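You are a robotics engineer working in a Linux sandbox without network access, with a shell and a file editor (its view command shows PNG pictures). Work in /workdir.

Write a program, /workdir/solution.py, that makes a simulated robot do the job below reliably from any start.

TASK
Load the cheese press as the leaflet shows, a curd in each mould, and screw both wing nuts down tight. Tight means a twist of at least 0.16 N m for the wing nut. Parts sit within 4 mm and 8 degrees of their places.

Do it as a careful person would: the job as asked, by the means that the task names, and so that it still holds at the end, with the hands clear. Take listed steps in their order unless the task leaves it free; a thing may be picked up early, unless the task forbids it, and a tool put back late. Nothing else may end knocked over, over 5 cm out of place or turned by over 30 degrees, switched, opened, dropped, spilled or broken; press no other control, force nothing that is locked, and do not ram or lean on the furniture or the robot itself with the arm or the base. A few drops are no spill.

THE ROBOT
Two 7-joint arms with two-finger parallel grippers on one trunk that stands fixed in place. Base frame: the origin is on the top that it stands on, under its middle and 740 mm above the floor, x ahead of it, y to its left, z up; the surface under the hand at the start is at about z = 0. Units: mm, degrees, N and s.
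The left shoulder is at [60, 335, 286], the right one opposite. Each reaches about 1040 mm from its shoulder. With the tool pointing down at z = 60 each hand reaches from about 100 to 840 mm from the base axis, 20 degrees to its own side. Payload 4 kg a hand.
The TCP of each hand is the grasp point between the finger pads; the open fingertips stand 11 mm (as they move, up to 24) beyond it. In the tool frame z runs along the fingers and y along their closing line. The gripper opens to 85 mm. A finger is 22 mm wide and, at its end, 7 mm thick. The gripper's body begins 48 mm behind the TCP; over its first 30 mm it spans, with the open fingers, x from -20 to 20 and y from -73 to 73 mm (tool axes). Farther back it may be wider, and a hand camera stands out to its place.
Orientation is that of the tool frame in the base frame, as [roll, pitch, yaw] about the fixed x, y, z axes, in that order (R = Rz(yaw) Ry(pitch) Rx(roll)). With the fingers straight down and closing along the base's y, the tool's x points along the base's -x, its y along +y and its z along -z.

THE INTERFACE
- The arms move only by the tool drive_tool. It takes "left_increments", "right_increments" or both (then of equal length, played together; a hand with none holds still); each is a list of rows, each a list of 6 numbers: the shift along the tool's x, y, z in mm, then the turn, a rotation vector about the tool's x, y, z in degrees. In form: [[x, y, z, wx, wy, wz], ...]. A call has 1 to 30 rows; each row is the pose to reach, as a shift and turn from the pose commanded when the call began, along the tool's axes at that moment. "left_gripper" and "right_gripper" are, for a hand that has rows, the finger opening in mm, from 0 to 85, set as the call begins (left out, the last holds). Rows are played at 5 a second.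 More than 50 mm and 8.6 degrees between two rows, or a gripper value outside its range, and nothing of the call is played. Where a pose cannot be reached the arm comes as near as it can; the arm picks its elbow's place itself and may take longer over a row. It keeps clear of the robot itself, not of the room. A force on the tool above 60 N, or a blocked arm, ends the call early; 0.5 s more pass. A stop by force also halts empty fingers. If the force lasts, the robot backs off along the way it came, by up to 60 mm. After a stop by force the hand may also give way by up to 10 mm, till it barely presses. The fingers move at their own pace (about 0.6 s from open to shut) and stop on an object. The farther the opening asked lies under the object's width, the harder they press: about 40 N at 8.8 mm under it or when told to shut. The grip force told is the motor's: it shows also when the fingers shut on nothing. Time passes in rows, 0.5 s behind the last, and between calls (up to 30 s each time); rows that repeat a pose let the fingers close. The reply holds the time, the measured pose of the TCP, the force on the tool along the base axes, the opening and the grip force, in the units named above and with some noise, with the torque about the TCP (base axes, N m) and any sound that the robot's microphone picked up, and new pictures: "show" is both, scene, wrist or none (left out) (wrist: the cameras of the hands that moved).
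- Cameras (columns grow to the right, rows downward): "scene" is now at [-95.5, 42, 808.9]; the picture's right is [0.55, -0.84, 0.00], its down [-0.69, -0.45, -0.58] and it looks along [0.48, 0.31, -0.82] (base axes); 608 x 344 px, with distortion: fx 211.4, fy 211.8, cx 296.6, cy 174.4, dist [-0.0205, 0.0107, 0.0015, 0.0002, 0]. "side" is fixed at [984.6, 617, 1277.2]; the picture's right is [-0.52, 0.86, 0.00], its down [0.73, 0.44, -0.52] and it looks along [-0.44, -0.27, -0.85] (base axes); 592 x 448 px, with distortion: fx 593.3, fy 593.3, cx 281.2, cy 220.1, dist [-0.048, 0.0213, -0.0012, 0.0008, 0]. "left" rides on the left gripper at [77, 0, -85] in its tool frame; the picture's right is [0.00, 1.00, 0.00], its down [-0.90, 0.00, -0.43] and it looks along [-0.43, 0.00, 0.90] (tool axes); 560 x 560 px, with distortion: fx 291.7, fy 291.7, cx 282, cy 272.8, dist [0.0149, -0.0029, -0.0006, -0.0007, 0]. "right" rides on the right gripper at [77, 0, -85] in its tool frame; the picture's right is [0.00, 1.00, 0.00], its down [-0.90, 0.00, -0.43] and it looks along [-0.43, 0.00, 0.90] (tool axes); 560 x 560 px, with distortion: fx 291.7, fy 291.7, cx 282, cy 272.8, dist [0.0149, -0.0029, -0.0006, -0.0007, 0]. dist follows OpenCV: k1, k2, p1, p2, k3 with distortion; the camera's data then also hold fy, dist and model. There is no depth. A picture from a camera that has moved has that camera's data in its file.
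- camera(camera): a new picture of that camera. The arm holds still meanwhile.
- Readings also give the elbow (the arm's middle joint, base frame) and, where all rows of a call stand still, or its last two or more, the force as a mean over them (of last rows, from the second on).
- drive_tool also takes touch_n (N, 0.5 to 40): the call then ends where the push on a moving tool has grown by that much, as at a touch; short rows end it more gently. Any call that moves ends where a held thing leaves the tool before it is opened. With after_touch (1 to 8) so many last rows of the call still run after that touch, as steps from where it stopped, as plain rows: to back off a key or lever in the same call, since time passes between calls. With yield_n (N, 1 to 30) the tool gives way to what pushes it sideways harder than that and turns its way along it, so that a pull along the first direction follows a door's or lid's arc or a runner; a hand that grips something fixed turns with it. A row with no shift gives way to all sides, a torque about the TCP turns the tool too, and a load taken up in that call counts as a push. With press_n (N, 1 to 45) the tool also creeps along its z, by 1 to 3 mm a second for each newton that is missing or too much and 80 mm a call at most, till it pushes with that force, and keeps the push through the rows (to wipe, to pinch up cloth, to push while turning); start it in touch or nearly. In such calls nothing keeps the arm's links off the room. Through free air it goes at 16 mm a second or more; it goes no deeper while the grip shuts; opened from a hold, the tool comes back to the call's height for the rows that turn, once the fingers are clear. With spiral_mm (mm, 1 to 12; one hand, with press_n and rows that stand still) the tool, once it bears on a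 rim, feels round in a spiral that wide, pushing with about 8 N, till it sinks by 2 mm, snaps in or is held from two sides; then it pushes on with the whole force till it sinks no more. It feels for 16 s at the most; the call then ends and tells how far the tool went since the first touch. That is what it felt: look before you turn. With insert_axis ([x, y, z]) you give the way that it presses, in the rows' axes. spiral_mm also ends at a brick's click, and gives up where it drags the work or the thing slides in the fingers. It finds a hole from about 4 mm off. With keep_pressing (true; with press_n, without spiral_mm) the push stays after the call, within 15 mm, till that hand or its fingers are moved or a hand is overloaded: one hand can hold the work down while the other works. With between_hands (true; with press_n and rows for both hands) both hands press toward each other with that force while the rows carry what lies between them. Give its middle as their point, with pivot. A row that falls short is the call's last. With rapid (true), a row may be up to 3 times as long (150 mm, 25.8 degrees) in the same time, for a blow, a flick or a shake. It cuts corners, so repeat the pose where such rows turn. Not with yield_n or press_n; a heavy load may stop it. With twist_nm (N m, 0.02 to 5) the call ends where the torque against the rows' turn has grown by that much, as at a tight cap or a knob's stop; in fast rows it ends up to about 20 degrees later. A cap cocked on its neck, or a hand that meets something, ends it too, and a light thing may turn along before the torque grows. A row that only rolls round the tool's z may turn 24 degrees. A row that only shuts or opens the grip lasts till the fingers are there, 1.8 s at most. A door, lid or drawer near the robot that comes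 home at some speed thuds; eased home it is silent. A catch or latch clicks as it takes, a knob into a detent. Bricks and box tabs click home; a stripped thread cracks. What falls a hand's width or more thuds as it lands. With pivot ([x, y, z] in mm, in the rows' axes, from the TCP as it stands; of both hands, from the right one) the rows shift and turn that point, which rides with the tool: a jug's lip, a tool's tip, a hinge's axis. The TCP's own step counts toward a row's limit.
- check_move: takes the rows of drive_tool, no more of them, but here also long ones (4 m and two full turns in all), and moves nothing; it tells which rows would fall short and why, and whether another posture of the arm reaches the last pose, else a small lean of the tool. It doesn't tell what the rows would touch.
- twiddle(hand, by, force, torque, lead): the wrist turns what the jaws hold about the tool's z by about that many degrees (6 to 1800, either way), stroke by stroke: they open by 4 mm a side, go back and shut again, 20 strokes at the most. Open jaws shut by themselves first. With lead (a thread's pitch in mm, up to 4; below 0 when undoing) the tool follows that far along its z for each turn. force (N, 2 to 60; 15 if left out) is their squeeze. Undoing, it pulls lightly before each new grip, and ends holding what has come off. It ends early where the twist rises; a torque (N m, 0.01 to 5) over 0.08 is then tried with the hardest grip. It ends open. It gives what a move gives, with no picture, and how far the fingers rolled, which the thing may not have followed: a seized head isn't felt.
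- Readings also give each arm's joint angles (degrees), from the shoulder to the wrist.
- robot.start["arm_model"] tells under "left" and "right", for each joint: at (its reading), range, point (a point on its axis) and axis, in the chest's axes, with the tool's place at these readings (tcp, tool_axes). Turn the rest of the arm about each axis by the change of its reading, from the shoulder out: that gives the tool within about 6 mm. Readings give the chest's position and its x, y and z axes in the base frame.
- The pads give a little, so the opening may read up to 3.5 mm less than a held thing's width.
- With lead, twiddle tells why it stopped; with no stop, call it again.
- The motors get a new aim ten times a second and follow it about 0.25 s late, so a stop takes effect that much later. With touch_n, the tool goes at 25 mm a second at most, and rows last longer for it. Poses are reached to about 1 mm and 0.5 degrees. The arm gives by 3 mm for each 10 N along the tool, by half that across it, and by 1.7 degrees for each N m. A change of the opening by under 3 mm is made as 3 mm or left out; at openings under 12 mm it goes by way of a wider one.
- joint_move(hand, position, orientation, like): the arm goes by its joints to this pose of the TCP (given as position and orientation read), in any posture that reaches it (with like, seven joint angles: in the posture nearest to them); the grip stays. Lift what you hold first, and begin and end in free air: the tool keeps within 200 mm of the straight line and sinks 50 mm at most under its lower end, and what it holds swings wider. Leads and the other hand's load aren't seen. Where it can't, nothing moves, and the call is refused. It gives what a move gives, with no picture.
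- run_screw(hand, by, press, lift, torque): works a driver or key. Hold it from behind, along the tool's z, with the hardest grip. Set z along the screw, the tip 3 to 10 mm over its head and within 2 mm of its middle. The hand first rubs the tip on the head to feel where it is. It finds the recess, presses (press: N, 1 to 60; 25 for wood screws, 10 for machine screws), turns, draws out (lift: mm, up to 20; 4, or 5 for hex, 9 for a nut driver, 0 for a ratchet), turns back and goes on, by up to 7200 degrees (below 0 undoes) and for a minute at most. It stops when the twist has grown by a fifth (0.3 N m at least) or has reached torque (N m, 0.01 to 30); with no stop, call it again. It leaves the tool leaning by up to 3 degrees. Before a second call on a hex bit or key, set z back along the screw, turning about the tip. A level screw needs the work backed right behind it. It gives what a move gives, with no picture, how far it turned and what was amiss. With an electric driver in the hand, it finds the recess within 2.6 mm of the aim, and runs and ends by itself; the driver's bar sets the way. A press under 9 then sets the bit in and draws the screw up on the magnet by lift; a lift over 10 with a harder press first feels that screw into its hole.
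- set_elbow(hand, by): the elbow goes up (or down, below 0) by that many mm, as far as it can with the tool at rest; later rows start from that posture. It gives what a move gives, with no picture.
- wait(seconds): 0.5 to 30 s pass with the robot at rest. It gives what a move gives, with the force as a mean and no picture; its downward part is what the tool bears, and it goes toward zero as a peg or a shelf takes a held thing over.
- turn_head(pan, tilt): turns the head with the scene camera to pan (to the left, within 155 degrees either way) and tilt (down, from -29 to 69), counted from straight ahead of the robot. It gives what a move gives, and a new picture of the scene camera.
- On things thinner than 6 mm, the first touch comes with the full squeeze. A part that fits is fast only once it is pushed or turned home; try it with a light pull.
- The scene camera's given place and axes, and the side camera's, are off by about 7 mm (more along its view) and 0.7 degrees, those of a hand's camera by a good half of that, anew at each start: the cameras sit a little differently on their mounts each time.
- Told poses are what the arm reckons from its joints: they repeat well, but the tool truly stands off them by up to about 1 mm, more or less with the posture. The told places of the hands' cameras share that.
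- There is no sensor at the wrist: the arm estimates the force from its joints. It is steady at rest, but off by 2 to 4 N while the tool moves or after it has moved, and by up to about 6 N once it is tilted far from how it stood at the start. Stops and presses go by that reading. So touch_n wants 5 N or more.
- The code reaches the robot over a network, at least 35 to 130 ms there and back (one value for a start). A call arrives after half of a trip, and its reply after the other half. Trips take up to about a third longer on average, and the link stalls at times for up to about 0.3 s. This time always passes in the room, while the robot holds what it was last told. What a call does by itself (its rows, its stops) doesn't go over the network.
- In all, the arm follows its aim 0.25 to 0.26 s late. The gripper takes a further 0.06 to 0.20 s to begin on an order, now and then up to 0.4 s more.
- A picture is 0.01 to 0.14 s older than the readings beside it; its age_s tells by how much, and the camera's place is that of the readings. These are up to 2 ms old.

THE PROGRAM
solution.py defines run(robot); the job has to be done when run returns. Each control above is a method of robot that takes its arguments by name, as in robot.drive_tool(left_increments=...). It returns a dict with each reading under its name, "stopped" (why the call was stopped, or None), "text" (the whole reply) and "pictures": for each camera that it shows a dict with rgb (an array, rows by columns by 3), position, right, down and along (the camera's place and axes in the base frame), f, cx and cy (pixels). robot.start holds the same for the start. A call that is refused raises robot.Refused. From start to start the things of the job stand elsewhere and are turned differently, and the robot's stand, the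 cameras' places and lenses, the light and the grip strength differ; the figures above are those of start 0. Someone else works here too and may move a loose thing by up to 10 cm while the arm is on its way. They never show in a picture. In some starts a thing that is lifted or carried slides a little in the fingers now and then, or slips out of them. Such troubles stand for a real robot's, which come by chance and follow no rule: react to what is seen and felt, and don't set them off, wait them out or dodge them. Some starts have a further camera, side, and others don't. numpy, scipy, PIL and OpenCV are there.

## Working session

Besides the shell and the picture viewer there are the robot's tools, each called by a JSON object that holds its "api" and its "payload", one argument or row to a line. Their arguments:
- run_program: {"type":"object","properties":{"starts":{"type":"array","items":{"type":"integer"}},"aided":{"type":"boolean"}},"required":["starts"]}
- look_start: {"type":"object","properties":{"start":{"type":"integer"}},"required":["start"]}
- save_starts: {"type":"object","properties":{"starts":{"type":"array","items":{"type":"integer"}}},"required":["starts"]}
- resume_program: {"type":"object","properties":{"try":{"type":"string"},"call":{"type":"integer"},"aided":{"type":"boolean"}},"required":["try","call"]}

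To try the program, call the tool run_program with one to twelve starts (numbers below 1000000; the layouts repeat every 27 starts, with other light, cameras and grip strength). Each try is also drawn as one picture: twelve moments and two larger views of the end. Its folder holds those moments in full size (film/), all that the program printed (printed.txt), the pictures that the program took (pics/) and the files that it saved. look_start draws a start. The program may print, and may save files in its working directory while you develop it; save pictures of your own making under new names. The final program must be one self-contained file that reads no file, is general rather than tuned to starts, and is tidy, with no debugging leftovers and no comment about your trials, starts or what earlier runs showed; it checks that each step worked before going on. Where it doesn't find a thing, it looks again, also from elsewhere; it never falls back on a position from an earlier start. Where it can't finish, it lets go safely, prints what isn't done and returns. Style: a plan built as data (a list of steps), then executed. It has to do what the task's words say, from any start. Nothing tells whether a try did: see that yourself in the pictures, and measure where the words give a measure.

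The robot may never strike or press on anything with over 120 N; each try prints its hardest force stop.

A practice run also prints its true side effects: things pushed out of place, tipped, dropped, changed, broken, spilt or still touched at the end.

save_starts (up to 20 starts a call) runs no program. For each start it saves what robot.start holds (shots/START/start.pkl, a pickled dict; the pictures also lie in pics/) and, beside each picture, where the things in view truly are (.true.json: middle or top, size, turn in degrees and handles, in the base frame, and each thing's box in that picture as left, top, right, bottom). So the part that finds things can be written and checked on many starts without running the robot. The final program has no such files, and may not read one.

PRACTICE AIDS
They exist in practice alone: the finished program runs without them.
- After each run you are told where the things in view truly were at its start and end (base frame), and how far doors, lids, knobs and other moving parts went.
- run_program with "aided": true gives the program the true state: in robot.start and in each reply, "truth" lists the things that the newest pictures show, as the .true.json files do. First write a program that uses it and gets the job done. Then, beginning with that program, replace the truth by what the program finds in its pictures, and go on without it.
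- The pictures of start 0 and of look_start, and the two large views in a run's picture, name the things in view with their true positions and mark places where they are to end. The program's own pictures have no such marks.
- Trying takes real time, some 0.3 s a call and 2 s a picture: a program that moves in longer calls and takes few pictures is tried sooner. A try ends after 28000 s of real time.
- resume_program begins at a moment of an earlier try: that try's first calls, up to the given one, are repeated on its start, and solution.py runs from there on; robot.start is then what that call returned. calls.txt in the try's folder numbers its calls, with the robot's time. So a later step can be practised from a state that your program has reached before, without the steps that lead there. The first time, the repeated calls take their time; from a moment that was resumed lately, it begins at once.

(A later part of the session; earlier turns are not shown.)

```bash
cd /workdir && cat src/d_vision.py src/e_scene.py
```

```text
# ---------------------------------------------------------------- seeing

# Colours are told against the table's: ranges of log brightness, of log(red / green) and of log(blue / green).
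COLOURS = {
    "table": [(-0.3, 0.15), (-0.012, 0.012), (-0.012, 0.012)],
    "white": [(0.38, 9.0), (-0.06, 0.03), (-0.13, 0.03)],
    "cream": [(0.0, 9.0), (-0.04, 0.05), (-0.22, -0.07)],
    "blue": [(-1.2, 0.5), (-1.0, -0.25), (0.22, 1.0)],
    "brass": [(-1.3, 0.7), (0.03, 0.45), (-2.0, -0.42)],
    "red": [(-0.8, 0.0), (0.22, 0.4), (-0.27, -0.1)],
    "wood": [(-0.05, 0.35), (0.08, 0.18), (-0.3, -0.17)],
    "slate": [(-0.8, -0.4), (-0.1, -0.045), (0.06, 0.13)],
}
COLOUR_FADE = np.array([0.18, 0.04, 0.05], np.float32)

# What grows from the background into a thing: weights for brightness, red, blue and fine texture.
TONES = {"white": (1.7, 0, 0, 0), "steel": (3.0, 0, 0, 0), "coil": (2.0, 0, 0, 0.9), "blue": (0, -1.3, 1.3, 0),
         "brass": (0, 0, -1.8, 0), "red": (0, 3.6, 0, 0), "wood": (0, 2.0, -3.3, 0), "slate": (-2.4, 0, 0, 0),
         "bare": (1.0, -1.5, 2.0, 0)}


def blur(image, sigma):
    return cv2.GaussianBlur(image, (0, 0), sigma)


class Eye:
    """What is learnt about one camera: how it sits on its mount, and the colour it gives the table."""

    def __init__(self, shift, twist):
        self.mount, self.slack, self.tints = np.eye(4), np.repeat([float(shift), twist], 3), np.zeros((80, 80))

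    def note(self, logs):
        logs = logs[(logs[..., 0] > 4.4) & (logs[..., 0] < 5.3)]
        self.tints += np.histogram2d(logs[:, 1], logs[:, 2], 80, [(-0.16, 0.16)] * 2)[0]

    def tint(self):
        return (np.array(np.unravel_index(blur(self.tints, 1).argmax(), self.tints.shape)) + 0.5) * 0.004 - 0.16


class View:
    """A picture without distortion, and the camera that took it."""

    def __init__(self, picture, eye, tool=None):
        self.lens = np.array([[picture["f"], 0, picture["cx"]], [0, picture.get("fy", picture["f"]), picture["cy"]], [0, 0, 1]])
        self.rgb = cv2.undistort(np.ascontiguousarray(picture["rgb"]), self.lens, np.array(picture.get("dist", np.zeros(5)), float))
        u, _, v = np.linalg.svd(np.array([picture["right"], picture["down"], picture["along"]], float).T)
        self.told, self.eye, self.tool, self.on_hand = pose_of(picture["position"], u @ v), eye, tool, tool is not None
        self.up, self.shadowed, self.load, self.paints = UP, 0.1, [], {}
        logs = np.log(blur(self.rgb.astype(np.float32), 0.6) + 4)
        self.logs = np.stack([logs.mean(-1), logs[..., 0] - logs[..., 1], logs[..., 2] - logs[..., 1]], -1)
        eye.note(blur(self.logs, 2)[::3, ::3])

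    @property
    def pose(self):
        return self.told @ self.eye.mount

    @cached_property
    def colours(self):
        tint, logs = self.eye.tint(), blur(self.logs, 2)[::3, ::3].reshape(-1, 3)
        table = logs[(np.abs(logs[:, 1:] - tint) < 0.008).all(1) & (logs[:, 0] > 4.4)]
        brightness = np.percentile(table[:, 0], 55) if len(table) > 600 else 4.93
        return self.logs - np.array([brightness, *tint], np.float32)

    @cached_property
    def tones(self):
        return np.dstack([np.exp(self.colours[..., 0]), self.colours[..., 1:], self.paint("busy")])

    @cached_property
    def clear(self):
        """Where the picture shows the room and not the gripper or its own border."""
        covered = np.zeros(self.rgb.shape[:2], np.uint8)
        if self.on_hand:
            dark = ((self.colours[..., 0] < -0.8) & (np.abs(self.colours[..., 1:]) < 0.16).all(-1)).astype(np.uint8)
            dark[:int(0.55 * len(dark))] = 0
            labels = cv2.connectedComponents(cv2.morphologyEx(dark, cv2.MORPH_OPEN, np.ones((3, 3))))[1]
            covered = np.isin(labels, np.setdiff1d(labels[-12], 0)).astype(np.uint8)
            covered = cv2.morphologyEx(covered, cv2.MORPH_CLOSE, np.ones((17, 17)))
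        covered[self.rgb.max(-1) == 0] = 1
        covered[[0, -1]] = covered[:, [0, -1]] = 1
        return cv2.dilate(covered, np.ones((7, 7))) == 0

    def paint(self, name):
        """How much each pixel looks like this paint, from 0 to 1."""
        if name not in self.paints:
            if name in COLOURS:
                low, high = np.array(COLOURS[name], np.float32).T
                outside = np.maximum(low - self.colours, self.colours - high) / COLOUR_FADE
                self.paints[name] = np.clip(1 - outside.max(-1), 0, 1)
            else:
                scale = np.clip(380 / self.told[2, 3], 1, 2.5)
                brightness = blur(self.colours[..., 0], 0.4 * scale)
                probe = cv2.getStructuringElement(cv2.MORPH_ELLIPSE, (2 * int(3 * scale) + 1,) * 2)
                lines = brightness - cv2.morphologyEx(brightness, cv2.MORPH_OPEN, probe)
                grey = np.clip(2 - np.abs(self.colours[..., 2]) / 0.1, 0, 1)
                self.paints["ridge"] = np.clip(lines / 0.15 - 0.15, 0, 1) * grey
                self.paints["busy"] = np.clip(3 * blur(self.paints["ridge"], 1.5 * scale), 0, 1)
        return self.paints[name]

    def from_tool(self):
        """The same view with all places told in the axes of the tool that carries the camera."""
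        view = copy(self)
        view.tones, view.clear, view.told = self.tones, self.clear, inverse(self.tool) @ self.told
        view.up, view.shadowed, view.load = self.tool[2, :3], 0.6, []
        return view

    def project(self, points):
        """The pixels of the points, and the points in the camera's axes."""
        local = carry(inverse(self.pose), points)
        return local[..., :2] / np.maximum(local[..., 2:], 1) * np.diag(self.lens)[:2] + self.lens[:2, 2], local

    def shows(self, points):
        pixels, local = self.project(points)
        return (sample(self.clear.view(np.uint8), pixels) > 0) & (local[..., 2] > 30)

    def worth(self, hiders):
        """How much each pixel tells about what lies on the table."""
        columns, rows = np.meshgrid(*[np.arange(n, dtype=np.float32) for n in self.clear.shape[::-1]])
        x, y = (columns - self.lens[0, 2]) / self.lens[0, 0], (rows - self.lens[1, 2]) / self.lens[1, 1]
        up = self.pose[2, :3]
        steepness = -(x * up[0] + y * up[1] + up[2]) / np.sqrt(x * x + y * y + 1)
        worth = (np.clip(2 * steepness - 0.8, 0, 1) * self.clear).astype(np.float32)
        for thing in hiders:
            for solid in thing.kind.solids:
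                shares = np.linspace(0, 1, 12)[:, None, None]
                low, high = np.split(carry(thing.pose, solid.corners), 2)
                pixels, local = self.project(np.concatenate([*(low + shares * (high - low)),
                                                             *(low + shares * (np.roll(low, 1, axis=0) - low)),
                                                             *(high + shares * (np.roll(high, 1, axis=0) - high))]))
                if (local[:, 2] > 20).sum() > 2:
                    cv2.fillConvexPoly(worth, cv2.convexHull(pixels[local[:, 2] > 20].astype(np.int32)), 0)
        return worth


def sample(image, pixels):
    shape = pixels.shape[:-1]
    grid = np.clip(pixels, -9, 9999).astype(np.float32).reshape(-1, shape[-1] if shape else 1, 2)
    return cv2.remap(image, grid, None, cv2.INTER_LINEAR).reshape(shape + image.shape[2:])


class Chart:
    """Several views, laid over each other as seen from straight above."""

    def __init__(self, views, low, high, hiders=(), cell=2.0):
        self.views, self.low, self.cell, self.layers = views, np.array(low, float), cell, {}
        self.size = tuple(int(n) for n in (np.array(high) - self.low) / cell)
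        self.worths = [view.worth(hiders) for view in views]

    def layer(self, paint, height):
        """How much the views agree on the paint at this height."""
        if paint == "covered":
            return np.clip(1.5 - 3 * self.layer("table", height), 0, 1)
        if (paint, height) not in self.layers:
            total = np.zeros(self.size[::-1] + (2,), np.float32)
            plane = np.array([[self.cell, 0, self.low[0]], [0, self.cell, self.low[1]], [0, 0, height], [0, 0, 1]])
            for view, worth in zip(self.views, self.worths):
                total += cv2.warpPerspective(np.dstack([view.paint(paint) * worth, worth]),
                                             view.lens @ inverse(view.pose)[:3] @ plane, self.size,
                                             flags=cv2.INTER_LINEAR | cv2.WARP_INVERSE_MAP)
            self.layers[paint, height] = total[..., 0] / (total[..., 1] + 0.3)
        return self.layers[paint, height]

    def at(self, layer, points):
        return sample(layer, (np.asarray(points)[..., :2] - self.low) / self.cell)

    def vacant(self, things):
        """The cells that none of these things stands on."""
        taken = np.zeros(self.size[::-1], np.uint8)
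        for thing in things:
            cv2.fillConvexPoly(taken, cv2.convexHull(((thing.corners[:, :2] - self.low) / self.cell).astype(np.int32)), 1)
        return taken == 0

    def table(self):
        """The cells within the table's outline."""
        seen = cv2.morphologyEx((self.layer("table", 0) > 0.5).astype(np.uint8), cv2.MORPH_OPEN, np.ones((5, 5)))
        _, labels, stats, _ = cv2.connectedComponentsWithStats(seen)
        outline = cv2.convexHull(cv2.findNonZero((labels == 1 + stats[1:, cv2.CC_STAT_AREA].argmax()).astype(np.uint8)))
        return cv2.fillConvexPoly(np.zeros_like(seen), outline, 1) > 0

    def inside_table(self):
        """How far each cell lies inside the table's outline."""
        table = self.table().astype(np.uint8)
        return self.cell * (cv2.distanceTransform(table, cv2.DIST_L2, 5) - cv2.distanceTransform(1 - table, cv2.DIST_L2, 5))

    def stencil(self, kind, pose, paint):
        """Positive where the thing shows its paint from above, negative around and in its holes."""
        fine = self.cell / 4
        half = 4 * int((kind.radius + 14) / self.cell)
        body = np.zeros((2 * half + 4, 2 * half + 4), np.uint8)

        def fill(solid, value):
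            corners = carry(pose, solid.corners)[:, :2] / fine + half + 1.5
            cv2.fillConvexPoly(body, cv2.convexHull(np.round(corners * 8).astype(np.int32)), value, shift=3)

        for solid in kind.solids:
            fill(solid, 1)
        around = cv2.distanceTransform(1 - body, cv2.DIST_L2, 3) * fine
        if pose[2, 2] > 0.9:
            for hole in (hole for solid in kind.solids for hole in solid.holes):
                fill(hole, 0)
        gap = cv2.distanceTransform(1 - body, cv2.DIST_L2, 3) * fine
        blank = (gap > 1.5) & (np.maximum(around, gap) < (5 if paint == "ridge" else 12))
        stencil = (body / body.sum() - blank / blank.sum()).astype(np.float32)
        return 16 * cv2.resize(stencil, None, fx=0.25, fy=0.25, interpolation=cv2.INTER_AREA)

    def guesses(self, kind, rest, support, count, where=None):
        """The likeliest places for a thing that lies in this way."""
        rotation, height, paint = rest
        layer = self.layer(paint, height + support)
        level_axis = abs(rotation[2, 2]) < 0.9
        span = 360 if level_axis else kind.period
        yaws = np.arange(0, span, min(15, (80 if paint == "ridge" else 160) * self.cell / kind.radius)) if span else [0.0]
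        best, best_yaw = np.full(layer.shape, -1, np.float32), np.zeros(layer.shape, np.float32)
        for yaw in yaws:
            score = cv2.filter2D(layer, -1, self.stencil(kind, kind.resting(rotation, 0, 0, yaw), paint),
                                 borderType=cv2.BORDER_CONSTANT)
            best_yaw[score > best] = yaw
            best = np.maximum(best, score)
        found = []
        if where is not None:
            best[~where] = -1
        for _ in range(count):
            _, score, _, (column, row) = cv2.minMaxLoc(best)
            if score > 0.1:
                x, y = self.low + self.cell * np.array([column, row])
                found.append(Thing(kind, kind.resting(rotation, x, y, best_yaw[row, column], support), look=score))
            cv2.circle(best, (column, row), int(min(kind.radius, 40) / self.cell), -1, -1)
        return found


def trace(thing, view, others, reach):
    """Looks for the thing's edges near where they should be. For each visible sample it returns the point,
    how its pixel moves across the edge per mm, the offset found in pixels, the edge's strength and its trust."""
    origin, rotation = view.pose[:3, 3], thing.pose[:3, :3]
    points, first, second = np.moveaxis(thing.kind.edges @ rotation.T, 1, 0)
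    points = points + thing.pose[:3, 3]
    sight = unit(origin - points)
    facing = [(normal * sight).sum(1) for normal in (first, second)]
    outline = (facing[0] > 0) != (facing[1] > 0)
    shading = (first - second) @ view.up
    crease = (np.minimum(*facing) > 0) & (np.abs(shading) > 0.5) & (np.abs((first * second).sum(1)) < 0.5)
    keep = np.flatnonzero((outline | crease) & view.shows(points))
    for other in [thing, *view.load, *others]:
        if len(keep):
            keep = keep[~other.hides(origin, points[keep])]
    if len(keep) < 6:
        return None
    points, first, second, outline, shading = (a[keep] for a in (points, first, second, outline, shading))
    inward = np.where(outline[:, None], -first - second, np.where(shading[:, None] > 0, -second, -first))
    across = unit(np.cross(np.cross(first, second), sight[keep]))
    across *= np.sign((across * inward).sum(1))[:, None]
    pixels, local = view.project(points)
    normal = across @ view.pose[:3, :2]
    rate = across * (view.lens[0, 0] / local[:, 2] / np.linalg.norm(normal, axis=1))[:, None]
    offsets = np.arange(-reach - 1.5, reach + 1.6, 0.5)
    profiles = sample(view.tones, pixels[:, None] + unit(normal)[:, None] * offsets[:, None])
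    tone = np.where(outline[:, None], thing.kind.edge_tones[keep], TONES["steel"])
    profiles = (profiles * tone[:, None]).sum(-1)
    slopes, offsets = profiles[:, 4:] - profiles[:, :-4], offsets[2:-2]
    before, middle, after = slopes[:, :-2], slopes[:, 1:-1], slopes[:, 2:]
    peaks = np.where((middle >= before) & (middle > after), np.clip(middle, 0, 0.6), 0)
    best = np.arange(len(keep)), (peaks * np.exp(-0.5 * (offsets[1:-1] / reach) ** 2)).argmax(1)
    bend = np.maximum(2 * middle[best] - before[best] - after[best], 1e-6)
    offset = offsets[1:-1][best[1]] + np.clip(0.25 * (after[best] - before[best]) / bend, -0.25, 0.25)
    underneath = np.minimum(first @ view.up, second @ view.up) < -0.8
    return points, rate, offset, np.clip((peaks[best] - 0.04) / 0.2, 0, 1), np.where(underneath, view.shadowed, 1), keep


ON_LEVEL = (30, 30, 0.01, 0.01, 0.01, 30)
LOOSE = (30, 30, 6, 15, 15, 30)


def fit(things, views, others=(), slack=LOOSE, reaches=(5, 3, 2, 2), eyes=(), axes=np.eye(3)):
    """Moves the things, and the given eyes on their mounts, till their edges lie on those in the views.
    slack tells how far a thing may shift along and turn about the axes. Sets each thing's score."""
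    blocks = {item: slice(6 * i, 6 * i + 6) for i, item in enumerate([*things, *eyes])}
    both = np.kron(np.eye(2), axes)
    stiffness = np.zeros((6 * len(blocks),) * 2)
    moved = np.zeros(6 * len(blocks))
    for thing in things:
        stiffness[blocks[thing], blocks[thing]] = both @ np.diag(np.array(slack, float) ** -2) @ both.T
    for eye in eyes:
        stiffness[blocks[eye], blocks[eye]] = np.diag(eye.slack ** -2)
        moved[blocks[eye]] = np.r_[eye.mount[:3, 3], Rotation.from_matrix(eye.mount[:3, :3]).as_rotvec(degrees=True)]
    for reach in reaches:
        matrix, vector = stiffness.copy(), -stiffness @ moved
        for thing in things:
            hiders, agreed, seen = [t for t in [*things, *others] if t is not thing], 0.0, 8.0
            for view in views:
                traced = trace(thing, view, hiders, reach)
                if traced is None:
                    continue
                points, rate, offset, strength, trust, _ = traced
                rows = np.zeros((len(points), len(moved)))
                rows[:, blocks[thing]] = np.c_[rate, np.radians(np.cross(points - thing.middle, rate))]
                if view.eye in blocks:
                    lever = np.radians(np.cross(points - view.pose[:3, 3], rate))
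                    rows[:, blocks[view.eye]] = -np.c_[rate @ view.pose[:3, :3], lever @ view.pose[:3, :3]]
                weight = strength * trust / (1 + (offset / (0.3 * reach)) ** 2) * min(1, 40 / trust.sum()) * 2
                matrix += rows.T @ (rows * weight[:, None])
                vector += rows.T @ (offset * weight)
                agreed += (strength * trust * np.clip(2.5 - 1.25 * np.abs(offset), 0, 1)).sum()
                seen += trust.sum()
            thing.score = agreed / seen
        step = np.linalg.solve(matrix, vector)
        moved += step
        for thing in things:
            thing.pose = nudged(thing.pose, thing.middle, step[blocks[thing]])
        for eye in eyes:
            eye.mount = eye.mount @ pose_of(step[blocks[eye]][:3], turn(step[blocks[eye]][3:]))


# ---------------------------------------------------------------- what stands where

SMALL_PARTS = (FOLLOWER, CURD, MOULD, NUT, WASHER, SPRING)
BOARDS = (SLATE, PEG_BOARD)
LEAST_MERIT = 0.17
TABLE_BOUNDS = (-200, -1000), (1300, 1000)


def clash(thing, others):
    """How deep the thing would reach into the others."""
    depth, points = -1.0, np.r_[thing.corners, [thing.middle]]
    for other in others:
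        apart = np.linalg.norm(other.middle - thing.middle)
        if other.kind is thing.kind and apart < 0.8 * thing.kind.radius:
            return np.inf
        if apart < other.kind.radius + thing.kind.radius:
            depth = max(depth, -other.distance(points, 1).min(), -thing.distance(other.middle[None], 1)[0])
    return depth


def merit(thing):
    return thing.score * thing.look


def rock(thing, views, others):
    """Tries whether the thing fits the views better when it leans on something."""
    views = [view for view in views if view.shows(thing.corners).any()]
    top = np.r_[thing.middle[:2], thing.corners[:, 2].max()]
    tries = [replace(thing, pose=nudged(thing.pose, top, np.r_[0, 0, 2, 18 * level(way)])) for way in range(0, 360, 60)]
    for other in tries:
        fit([other], views, others, LOOSE, (5, 3, 2, 2))
        other.score -= 0.02
    return max([thing, *tries], key=merit)


def spot(kind, chart, others, where, rests=None, supports=(0.0,), slack=ON_LEVEL, reaches=(5, 3, 2, 2)):
    """Things of this kind in the chart's views, the likeliest first."""
    guesses = [guess for rest in rests or kind.rests for support in supports
               for guess in chart.guesses(kind, rest, support, kind.count + 1, where)]
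    guesses = [guess for guess in sorted(guesses, key=lambda guess: -guess.look) if clash(guess, others) < 9][:10]
    for guess in guesses:
        fit([guess], [view for view in chart.views if view.shows(guess.corners).any()], others, slack, reaches)
    found = []
    for guess in sorted(guesses, key=merit, reverse=True):
        if len(found) < kind.count and merit(guess) > LEAST_MERIT / 2 and clash(guess, found) < 4.5:
            if slack is LOOSE and kind in SMALL_PARTS and (guess.score < 0.7 or 5 < guess.tilt % 90 < 85):
                guess = rock(guess, chart.views, others)
            if merit(guess) > LEAST_MERIT and clash(guess, [*others, *found]) < 4.5:
                found.append(guess.reversed() if kind.reversible and guess.tilt > 90 else guess)
    return found


class Scene:
    """All that is known to stand on the table."""

    def __init__(self, shoulders):
        self.robot = [Thing(MAST, np.eye(4))] + [Thing(COLUMN, pose_of(shoulder * [1, 1, 0])) for shoulder in shoulders]
        self.things, self.placed, self.chart, self.margin = [], {}, None, None

    def of(self, *kinds):
        return [thing for thing in self.things if thing.kind in kinds]

    def loose(self, *kinds):
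        return [thing for thing in self.of(*kinds) if thing not in self.placed.values()]

    def besides(self, *things):
        return [thing for thing in self.robot + self.things if thing not in things]

    def missing(self):
        return [kind for kind in (BASE, TRAY, BAR, *SMALL_PARTS) if len(self.of(kind)) < kind.count]

    def on_table(self, points):
        """How far inside the table's edge the points lie."""
        return self.chart.at(self.margin, points)

    def take_stock(self, views, eyes):
        """Finds everything in a round of views, and learns on the way how the cameras sit."""
        self.things = []
        near = [view for view in views if view.on_hand]
        self.chart = chart = Chart(near, *TABLE_BOUNDS, self.robot, cell=4)
        table, self.margin = chart.table(), chart.inside_table()
        for kind in (BASE, BAR, FOLLOWER, *BOARDS):
            guesses = chart.guesses(kind, kind.rests[0], 0, kind.count, table & chart.vacant(self.things))
            self.things += [guess for guess in guesses if guess.look > 0.35]
        fit(self.things, views, self.robot, ON_LEVEL, (14, 10, 6, 4, 3, 2), eyes)
        self.things = [thing for thing in self.things if thing.score > 0.35]
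        apart = cv2.erode(chart.vacant(self.of(BASE, BAR, PEG_BOARD)).astype(np.uint8), np.ones((31, 31))) > 0
        leaflets = [Thing(LEAFLET, nudged(guess.pose, guess.middle, np.r_[np.zeros(5), yaw]))
                    for guess in chart.guesses(LEAFLET, LEAFLET.rests[0], 0, 2, table & apart) for yaw in (0, 180)]
        for leaflet in leaflets:
            fit([leaflet], views, self.robot, ON_LEVEL, (20, 12, 8, 5, 3))
        self.things = self.of(BASE, *BOARDS) + [leaflet for leaflet in sorted(leaflets, key=merit)[-1:] if leaflet.score > 0.3]
        cells = chart.low + chart.cell * np.argwhere(table)[:, ::-1]
        chart = Chart(near, cells.min(0), cells.max(0), self.robot + self.of(LEAFLET))
        table = chart.table()
        for kind in (BAR, *SMALL_PARTS[:-1], TRAY, SPRING):
            where = table & chart.vacant([thing for thing in self.things if thing.kind not in BOARDS])
            self.things += spot(kind, chart, self.besides(), where, kind.rests[:2 if kind in SMALL_PARTS else 1],
                                (0, 8) if kind in SMALL_PARTS else (0,), LOOSE)
        flat = [thing for thing in self.things if self.lay_flat(thing) and thing.kind not in (SPRING, NUT, LEAFLET)]
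        fit(flat, views, self.besides(*flat), ON_LEVEL, (3, 2, 2), eyes)
        for thing in self.of(*SMALL_PARTS):
            self.refine(thing, near)

    def heights(self, thing):
        """The heights of the level surfaces that the thing could rest on."""
        heights = [0.0]
        for other in self.besides(thing, *self.robot):
            for solid in other.kind.solids if other.tilt < 5 else ():
                top = carry(other.pose, solid.corners)[:, 2].max()
                if other.distance(np.array([[*thing.middle[:2], top - 1]]))[0] < 0:
                    heights.append(top)
                heights += [carry(other.pose, hole.corners)[:, 2].min() for hole in solid.holes
                            if hole.bore_distance(carry(inverse(other.pose), thing.middle)) < 0]
        return np.array(heights)

    def lay_flat(self, thing):
        """Sets the thing exactly on what it rests on, if it seems to stand or lie flat there."""
        lying = abs(thing.tilt - 90) < 9 and thing.kind in (MOULD, CURD, SPRING, NUT)
        if not lying and thing.tilt > (9 if thing.kind in SMALL_PARTS else 1.2):
            return False
        axis = unit(thing.axis * [1, 1, 0]) if lying else UP
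        flat = Thing(thing.kind, nudged(thing.pose, thing.middle, np.r_[0, 0, 0, np.degrees(np.cross(thing.axis, axis))]))
        gaps = self.heights(thing) - flat.corners[:, 2].min()
        gap = gaps[np.abs(gaps).argmin()]
        if abs(gap) < 3:
            thing.pose = shifted(flat.pose, gap * UP)
        return abs(gap) < 3

    def refine(self, thing, views, reaches=(3, 2, 2)):
        """Fits a loose thing to the views. Returns whether they show it."""
        others = self.besides(thing)
        if self.lay_flat(thing):
            rolls = thing.kind is NUT and thing.tilt > 45
            fit([thing], views, others, (30, 30, 0.01, 10 if rolls else 0.01, 0.01, 30), reaches,
                axes=turn(bearing(thing.axis) * UP))
        else:
            fit([thing], views, others, (30, 30, 2, 6, 6, 30), reaches)
        return thing.score > (0.25 if thing.kind is SPRING else 0.4)

    def relocate(self, thing, pose):
        """Notes a new pose of a thing. What is fitted to the press goes along with its base."""
        if thing.kind is BASE:
            if pose[:3, 0] @ thing.pose[:3, 0] < 0:
                pose = pose @ pose_of(rotation=turn(180 * UP))
            for part in self.placed.values():
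                if part is not thing:
                    part.pose = pose @ inverse(thing.pose) @ part.pose
        thing.pose = pose

    def search(self, kind, views, around, radius, instead=None):
        """Looks for a thing of this kind that isn't among the known ones, in any way that it may have come to rest."""
        chart = Chart(views, around[:2] - radius, around[:2] + radius, self.robot + self.of(LEAFLET))
        cells = chart.low + chart.cell * np.stack(np.meshgrid(*map(np.arange, chart.size)), -1)
        where = self.on_table(cells) > 0
        others = self.besides(instead, *(self.placed.values() if kind is BASE else ()))
        found = spot(kind, chart, others, where, None, (0, 8), LOOSE if kind is not BASE else ON_LEVEL, (8, 5, 3, 2))
        on_press = where & ~chart.vacant(self.of(BASE))
        if on_press.any() and kind is not BASE:
            tops = {round(thing.corners[:, 2].max() / 6) * 6 for thing in self.placed.values() if thing.kind is not BASE}
            found += spot(kind, chart, others, on_press, None, (37, *tops), LOOSE, (8, 5, 3, 2))
        return max(found, key=merit, default=None)
```

```bash
cd /workdir && sed -n 1,300p src/f_plan.py
```

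```text
# ---------------------------------------------------------------- the job as data

@dataclass(frozen=True, eq=False)
class Step:
    """A part goes onto the thing that an earlier step has set."""
    name: str
    kind: Kind
    onto: str
    x: float            # along the thing it goes onto
    z: float            # the part's underside over that thing's
    entry: float        # how far over its place it first meets what guides it
    fall: float = 1.0   # how far over its place it is let go
    give: float = 2.5   # how much higher than that it may come to rest
    screw: bool = False

    @property
    def over(self):
        """The height over the point of letting go from which the part is lowered."""
        return self.entry - self.fall + 25


PLAN = [
    Step("tray", TRAY, "base", 0, 35, entry=10, fall=0),
    Step("first mould", MOULD, "tray", -MOULD_X, 4, entry=16, fall=0),
    Step("second mould", MOULD, "tray", MOULD_X, 4, entry=16, fall=0),
    Step("first curd", CURD, "first mould", 0, 4, entry=66, fall=29),
    Step("second curd", CURD, "second mould", 0, 4, entry=66, fall=29),
    Step("first follower", FOLLOWER, "first mould", 0, 58, entry=12),
    Step("second follower", FOLLOWER, "second mould", 0, 58, entry=12),
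    Step("bar", BAR, "base", 0, 141, entry=76),
    Step("first spring", SPRING, "base", -ROD_X, 161, entry=56, give=14),
    Step("second spring", SPRING, "base", ROD_X, 161, entry=56, give=14),
    Step("first washer", WASHER, "base", -ROD_X, 201, entry=16, give=9),
    Step("second washer", WASHER, "base", ROD_X, 201, entry=16, give=9),
    Step("first wing nut", NUT, "base", -ROD_X, ROD_TOP, entry=0, fall=0, screw=True),
    Step("second wing nut", NUT, "base", ROD_X, ROD_TOP, entry=0, fall=0, screw=True),
]


@dataclass(frozen=True)
class Hold:
    """The pads close to `shut` on a part this wide, between two heights along its axis."""
    width: float
    shut: float
    low: float
    high: float
    lean: float = 65.0          # how far the hand may lean against the part's axis as it fits it
    spots: tuple = ((0.0, 0.0),)


UPRIGHT_HOLDS = {
    TRAY: Hold(2.7, 0, 7, 20, 25, ((0, 43.6), (0, -43.6))),
    MOULD: Hold(58, 51, 45, 70, 35),
    CURD: Hold(48, 41.5, 41, 54, 25),
    FOLLOWER: Hold(24, 14, 21, 44, 35),
    BAR: Hold(36, 26, 3, 20, 45, ((0, 0), (30, 0), (-30, 0))),
    SPRING: Hold(18, 8, 20, 40),
    WASHER: Hold(28, 18, 1.2, 8, 45),
    NUT: Hold(19, 9, 1.5, 12.5, 4),
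}
LYING_HOLDS = {
    MOULD: Hold(58, 51, 30, 46, 0),
    CURD: Hold(48, 41.5, 21, 37, 0),
    FOLLOWER: Hold(24, 14, 24, 38, 0),
    SPRING: Hold(18, 8, 16, 32),
    WASHER: Hold(28, 18, 0, 8, 0),
    NUT: Hold(48, 38, 11, 27, 0),
}
SELF_RIGHTING = {MOULD: 15, CURD: 15, FOLLOWER: 30, WASHER: 30}
START_TURN, STROKE = 270.0, 208.0
STRADDLE, CLEAR_OF_WINGS = 25.0, 62.0


# ---------------------------------------------------------------- planning

HOVER, LIFT = 55.0, 20.0
PADS = 18
CAMERA = np.array([[77, 0, -85], [-0.43, 0, 0.9]])
LEANS = (0, 12, -12, 24, -24, -35, 35, 45, -45, 55, 62)


def hand_balls(opening):
    """Balls (x, y, z, radius) that cover the hand, in the tool's axes; the first PADS are the fingertips."""
    y, tip = opening / 2, fingertip(opening)
    pads = [(x, y + 3.5, tip - z, 3.5) for x in (-7.5, 0, 7.5) for z in (3.5, 11, 19)]
    finger = [(x, *ball) for x in (-5, 5) for ball in
              [(y + 8, tip - 29, 8), (y + 18, tip - 45, 12), (y / 2 + 36, tip / 2 - 58, 16), (53, -66, 18)]]
    finger += [(x, y / 2 + 12, tip / 2 - 60, 8) for x in (-12, 12)]
    body = [(0, y, -70, 22) for y in (-18, 18)] + [(0, 0, -100, 38), (0, 0, -130, 38)]
    body += [(0, 0, z, 47) for z in (-165, -205, -250, -300)]
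    body += [(48, 0, -100, 16), (72, 0, -92, 20), (87, 0, -92, 20), (-38, 0, -90, 20), (-38, 0, -106, 20)]
    body += [(x, y, -146, 20) for x in (45, 70) for y in (-28, 0, 28)]
    mirror = np.array([1, -1, 1, 1])
    return np.r_[pads, pads * mirror, finger, finger * mirror, body]


def hand_over_table(pose, opening):
    """How far the hand could still go down."""
    balls = hand_balls(opening)
    return (carry(pose, balls[:, :3])[:, 2] - balls[:, 3] - np.where(np.arange(len(balls)) < PADS, 0.5, 3.5)).min()


def pad_place(lean, low, high, width):
    """Where the TCP is, ahead and up from a part's axis, when leaning pads cover it best from low to high."""
    x, z = np.meshgrid(np.linspace(-11, 11, 12), fingertip(width) - np.linspace(0, 30, 31))
    c, s = np.cos(np.radians(lean)), np.sin(np.radians(lean))
    ahead, up = x * c + z * s, x * s - z * c
    height = low - up.min()
    return -ahead[height + up <= high].mean(), height


def lying_grip(part, point, heading, lean, width):
    """Where the TCP is when the pads cover this point of a lying part."""
    forward, height = pad_place(lean, max(point[2] - 9, part.corners[:, 2].min() + 1.5), point[2] + 8, width)
    return np.r_[(point + forward * level(heading))[:2], height]


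@dataclass
class Grasp:
    arm: Arm
    part: Thing
    pose: np.ndarray
    held: np.ndarray        # the part's pose in the tool's axes
    hold: Hold
    opening: float
    cost: float = 0.0

    @property
    def lean(self):
        """The tool's lean when the part stands upright."""
        return float(np.degrees(np.arctan2(self.held[0, 2], -self.held[2, 2])))

    @property
    def load(self):
        """The part, with its place told in the tool's axes."""
        return Thing(self.part.kind, self.held)

    @property
    def release(self):
        return max(15, self.hold.width + 9)

    @property
    def depth(self):
        """From how high the fingers go down beside the part."""
        return self.part.corners[:, 2].max() - self.pose[2, 3] + fingertip(self.opening) + 10

    def following(self, before):
        """The grasp for the part as it is seen now, planned when it was thought to lie at `before`."""
        old, new = replace(self.part, pose=before), self.part
        pointer = 2 if new.tilt > 50 else 0
        yaw = wrap(bearing(new.pose[:3, pointer]) - bearing(before[:3, pointer])) if pointer or new.kind.period else 0
        if np.linalg.norm(new.middle - old.middle) > 6 or abs(yaw) > 12 or old.axis @ new.axis < 0.97:
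            raise Trouble("it lies otherwise than was thought")
        return replace(self, pose=nudged(self.pose, old.middle, np.r_[new.middle - old.middle, 0, 0, yaw]))


@dataclass
class Carry:
    """A grasp, and the tool pose at which the part is then let go: at its place if final, else on the table."""
    grasp: Grasp
    goal: np.ndarray
    cost: float
    final: bool


def cheapest(options):
    return min(filter(None, options), key=lambda option: option.cost, default=None)


@contextmanager
def supposing(thing, pose):
    before, thing.pose = thing.pose, pose
    try:
        yield
    finally:
        thing.pose = before


class Planner:
    """Finds grasps, places and ways that the arms can reach without touching anything."""

    def __init__(self, scene, arms):
        self.scene, self.arms, self.shunned = scene, arms, []

    def shun(self, arm, pose):
        self.shunned.append((arm, pose))

    def balls(self, arm, poses, opening):
        hand = hand_balls(opening)
        wrist, elbow = arm.wrist(poses), arm.posture(poses)[1]
        forearm = wrist[:, None] + np.linspace(0.2, 1, 5)[:, None] * (elbow - wrist)[:, None]
        centres = np.einsum("nij,mj->nmi", poses[:, :3, :3], hand[:, :3]) + poses[:, None, :3, 3]
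        return np.concatenate([centres, forearm], 1), np.r_[hand[:, 3], np.full(5, 48)]

    def room(self, arm, poses, opening, ignore=(), load=None, ignore_pads=(), margin=0.0):
        """For each pose, how far the hand and its load stay from everything beyond the least that they need."""
        poses = np.asarray(poses)
        centres, radii = self.balls(arm, poses.reshape(-1, 4, 4), opening)
        needs = radii + np.where(np.arange(len(radii)) < PADS, 0.3, 3.0)
        if load is not None:
            points = load.kind.edges[::max(1, len(load.kind.edges) // 90), 0]
            points = np.r_[carry(load.pose, points), load.corners[::max(1, len(load.corners) // 24)]]
            flat = poses.reshape(-1, 4, 4)
            centres = np.concatenate([centres, np.einsum("nij,mj->nmi", flat[:, :3, :3], points) + flat[:, None, :3, 3]], 1)
            needs = np.r_[needs, np.zeros(len(points))]
        room = (centres[..., 2] - needs).min(1) - margin
        low, high = centres.min(1) - 90, centres.max(1) + 90
        for thing in self.scene.besides(*ignore):
            corners = thing.corners
            near = np.flatnonzero(((low < corners.max(0)) & (high > corners.min(0))).all(1))
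            first, extra = (PADS, -4) if thing in ignore_pads else (0, 5 if thing in self.scene.robot else margin)
            if len(near):
                gaps = thing.distance(centres[near, first:], 90.0) - needs[first:] - extra
                room[near] = np.minimum(room[near], gaps.min(1))
        for other in self.arms:
            if other is not arm:
                parked = other.parking[None]
                theirs, their_radii = self.balls(other, parked, 85)
                upper_arm = other.shoulder + np.linspace(0, 1, 8)[:, None] * (other.posture(parked)[1][0] - other.shoulder)
                theirs = np.r_[theirs[0, their_radii > 15], upper_arm]
                their_radii = np.r_[their_radii[their_radii > 15], np.full(8, 55)]
                big = np.flatnonzero(needs > 15)
                gaps = np.linalg.norm(centres[:, big, None] - theirs, axis=-1) - needs[big, None] - their_radii - 15
                room = np.minimum(room, gaps.min((1, 2)))
        return np.minimum(room, 40).reshape(poses.shape[:-2])

    def rate(self, arm, poses, opening, lifts, **options):
        """What it costs to come straight down onto each pose; infinite where that can't be done."""
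        columns = shifted(poses[:, None], np.array(lifts, float)[:, None] * UP)
        ease = arm.ease(columns).min(1)
        across = np.maximum(0, arm.posture(poses)[0][:, 0] - 72) / 12
        cost = np.where(ease > 0, np.maximum(0, 25 - ease) / 12 + across, np.inf)
        able = np.flatnonzero(ease > 0)
        if len(able):
            room = self.room(arm, columns[able], opening, **options)
            cost[able] += np.where(room.min(1) > 0, np.maximum(0, 7 - room[:, 1:].min(1)) / 5, np.inf)
        for other, pose in self.shunned:
            if other is arm:
                alike = (np.einsum("nij,ij->n", poses[:, :3, :3], pose[:3, :3]) > 2.8)
                cost += 2.5 * (alike & (np.linalg.norm(poses[:, :2, 3] - pose[:2, 3], axis=1) < 25))
        return cost

    def grasp_at(self, arm, part, heading, lean, spot):
        """The grasp with this heading and lean; the closing fingers set the part square to them."""
        ahead, closing = level(heading), level(heading - 90)
        square = np.degrees(np.cross(part.axis, unit(part.axis - closing * (part.axis @ closing))))
        pose = nudged(part.pose, part.middle, np.r_[0, 0, 0, square])
        slant = np.degrees(np.arctan2(pose[:3, 2] @ ahead, pose[2, 2]))
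        if part.tilt < 50:
            hold = UPRIGHT_HOLDS[part.kind]
            forward, height = pad_place(lean + slant, hold.low, hold.high, hold.width)
            position = carry(pose, [*spot, height]) + forward * np.cross(pose[:3, 2], closing)
        else:
            hold = LYING_HOLDS[part.kind]
            position = lying_grip(part, carry(pose, [0, 0, (hold.low + hold.high) / 2]), heading, lean, hold.width)
        tool = tool_pose(position, heading, lean)
        return Grasp(arm, part, tool, inverse(tool) @ pose, hold, min(85, hold.width + (20 if part.kind is TRAY else 15)),
                     (np.linalg.norm(square) / 8) ** 2)

    def headings(self, part):
        if part.kind.period and part.tilt < 50:
            return bearing(part.pose[:3, 0]) + np.array([0, 180])
        around = bearing(part.axis) + np.arange(0, 360, 15)
        return around[np.abs(level(around - 90) @ part.axis) < 0.15]

    def grasps(self, arm, part, leans=LEANS):
        """All grasps of this part that the arm can take."""
        holds = UPRIGHT_HOLDS if part.tilt < 50 else LYING_HOLDS
        if part.kind not in holds or np.linalg.norm(part.middle - arm.shoulder) > 1050:
            return []
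        ways = [part, part.reversed()] if part.kind.reversible and part.tilt >= 50 else [part]
        grasps = []
        for way in ways:
            for heading in self.headings(way):
                slant = np.degrees(np.arctan2(way.axis @ level(heading), way.axis[2])) if way.tilt < 50 else 0
                grasps += [replace(self.grasp_at(arm, way, heading, lean - slant, spot), part=part)
                           for lean in leans for spot in holds[part.kind].spots]
        return self.affordable(grasps, part)

    def end_grasps(self, arm, part):
        """The grasps of a lying part by its two ends that the arm can take."""
        length, grasps = np.ptp(part.kind.corners[:, 2]), []
        hold = Hold(length, 5 if part.kind is NUT else length - 6.5, 0, length, 0)
        for heading in bearing(part.axis) + np.array([90, -90]) if part.kind in LYING_HOLDS and abs(part.tilt - 90) < 12 else ():
            for lean in LEANS[:9]:
                tool = tool_pose(lying_grip(part, part.middle, heading, lean, length), heading, lean)
                grasps.append(Grasp(arm, part, tool, inverse(tool) @ part.pose, hold, min(85, length + 15), 1.5))
        return self.affordable(grasps, part)

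    def affordable(self, grasps, part):
        """Adds to each grasp what its pose costs, and narrows the opening where room is scarce."""
        if not grasps:
            return []
        arm, hold, opening = grasps[0].arm, grasps[0].hold, grasps[0].opening
        poses = np.array([grasp.pose for grasp in grasps])
        cost = self.rate(arm, poses, opening, (0, 6, 15, 32, HOVER), ignore_pads=[part])
        tight = np.flatnonzero(np.isinf(cost))
        if len(tight):
            cost[tight] = 1 + self.rate(arm, poses[tight], hold.width + 7, (0, 6, 15, 32, HOVER), ignore_pads=[part])
        able = np.flatnonzero(np.isfinite(cost))
```

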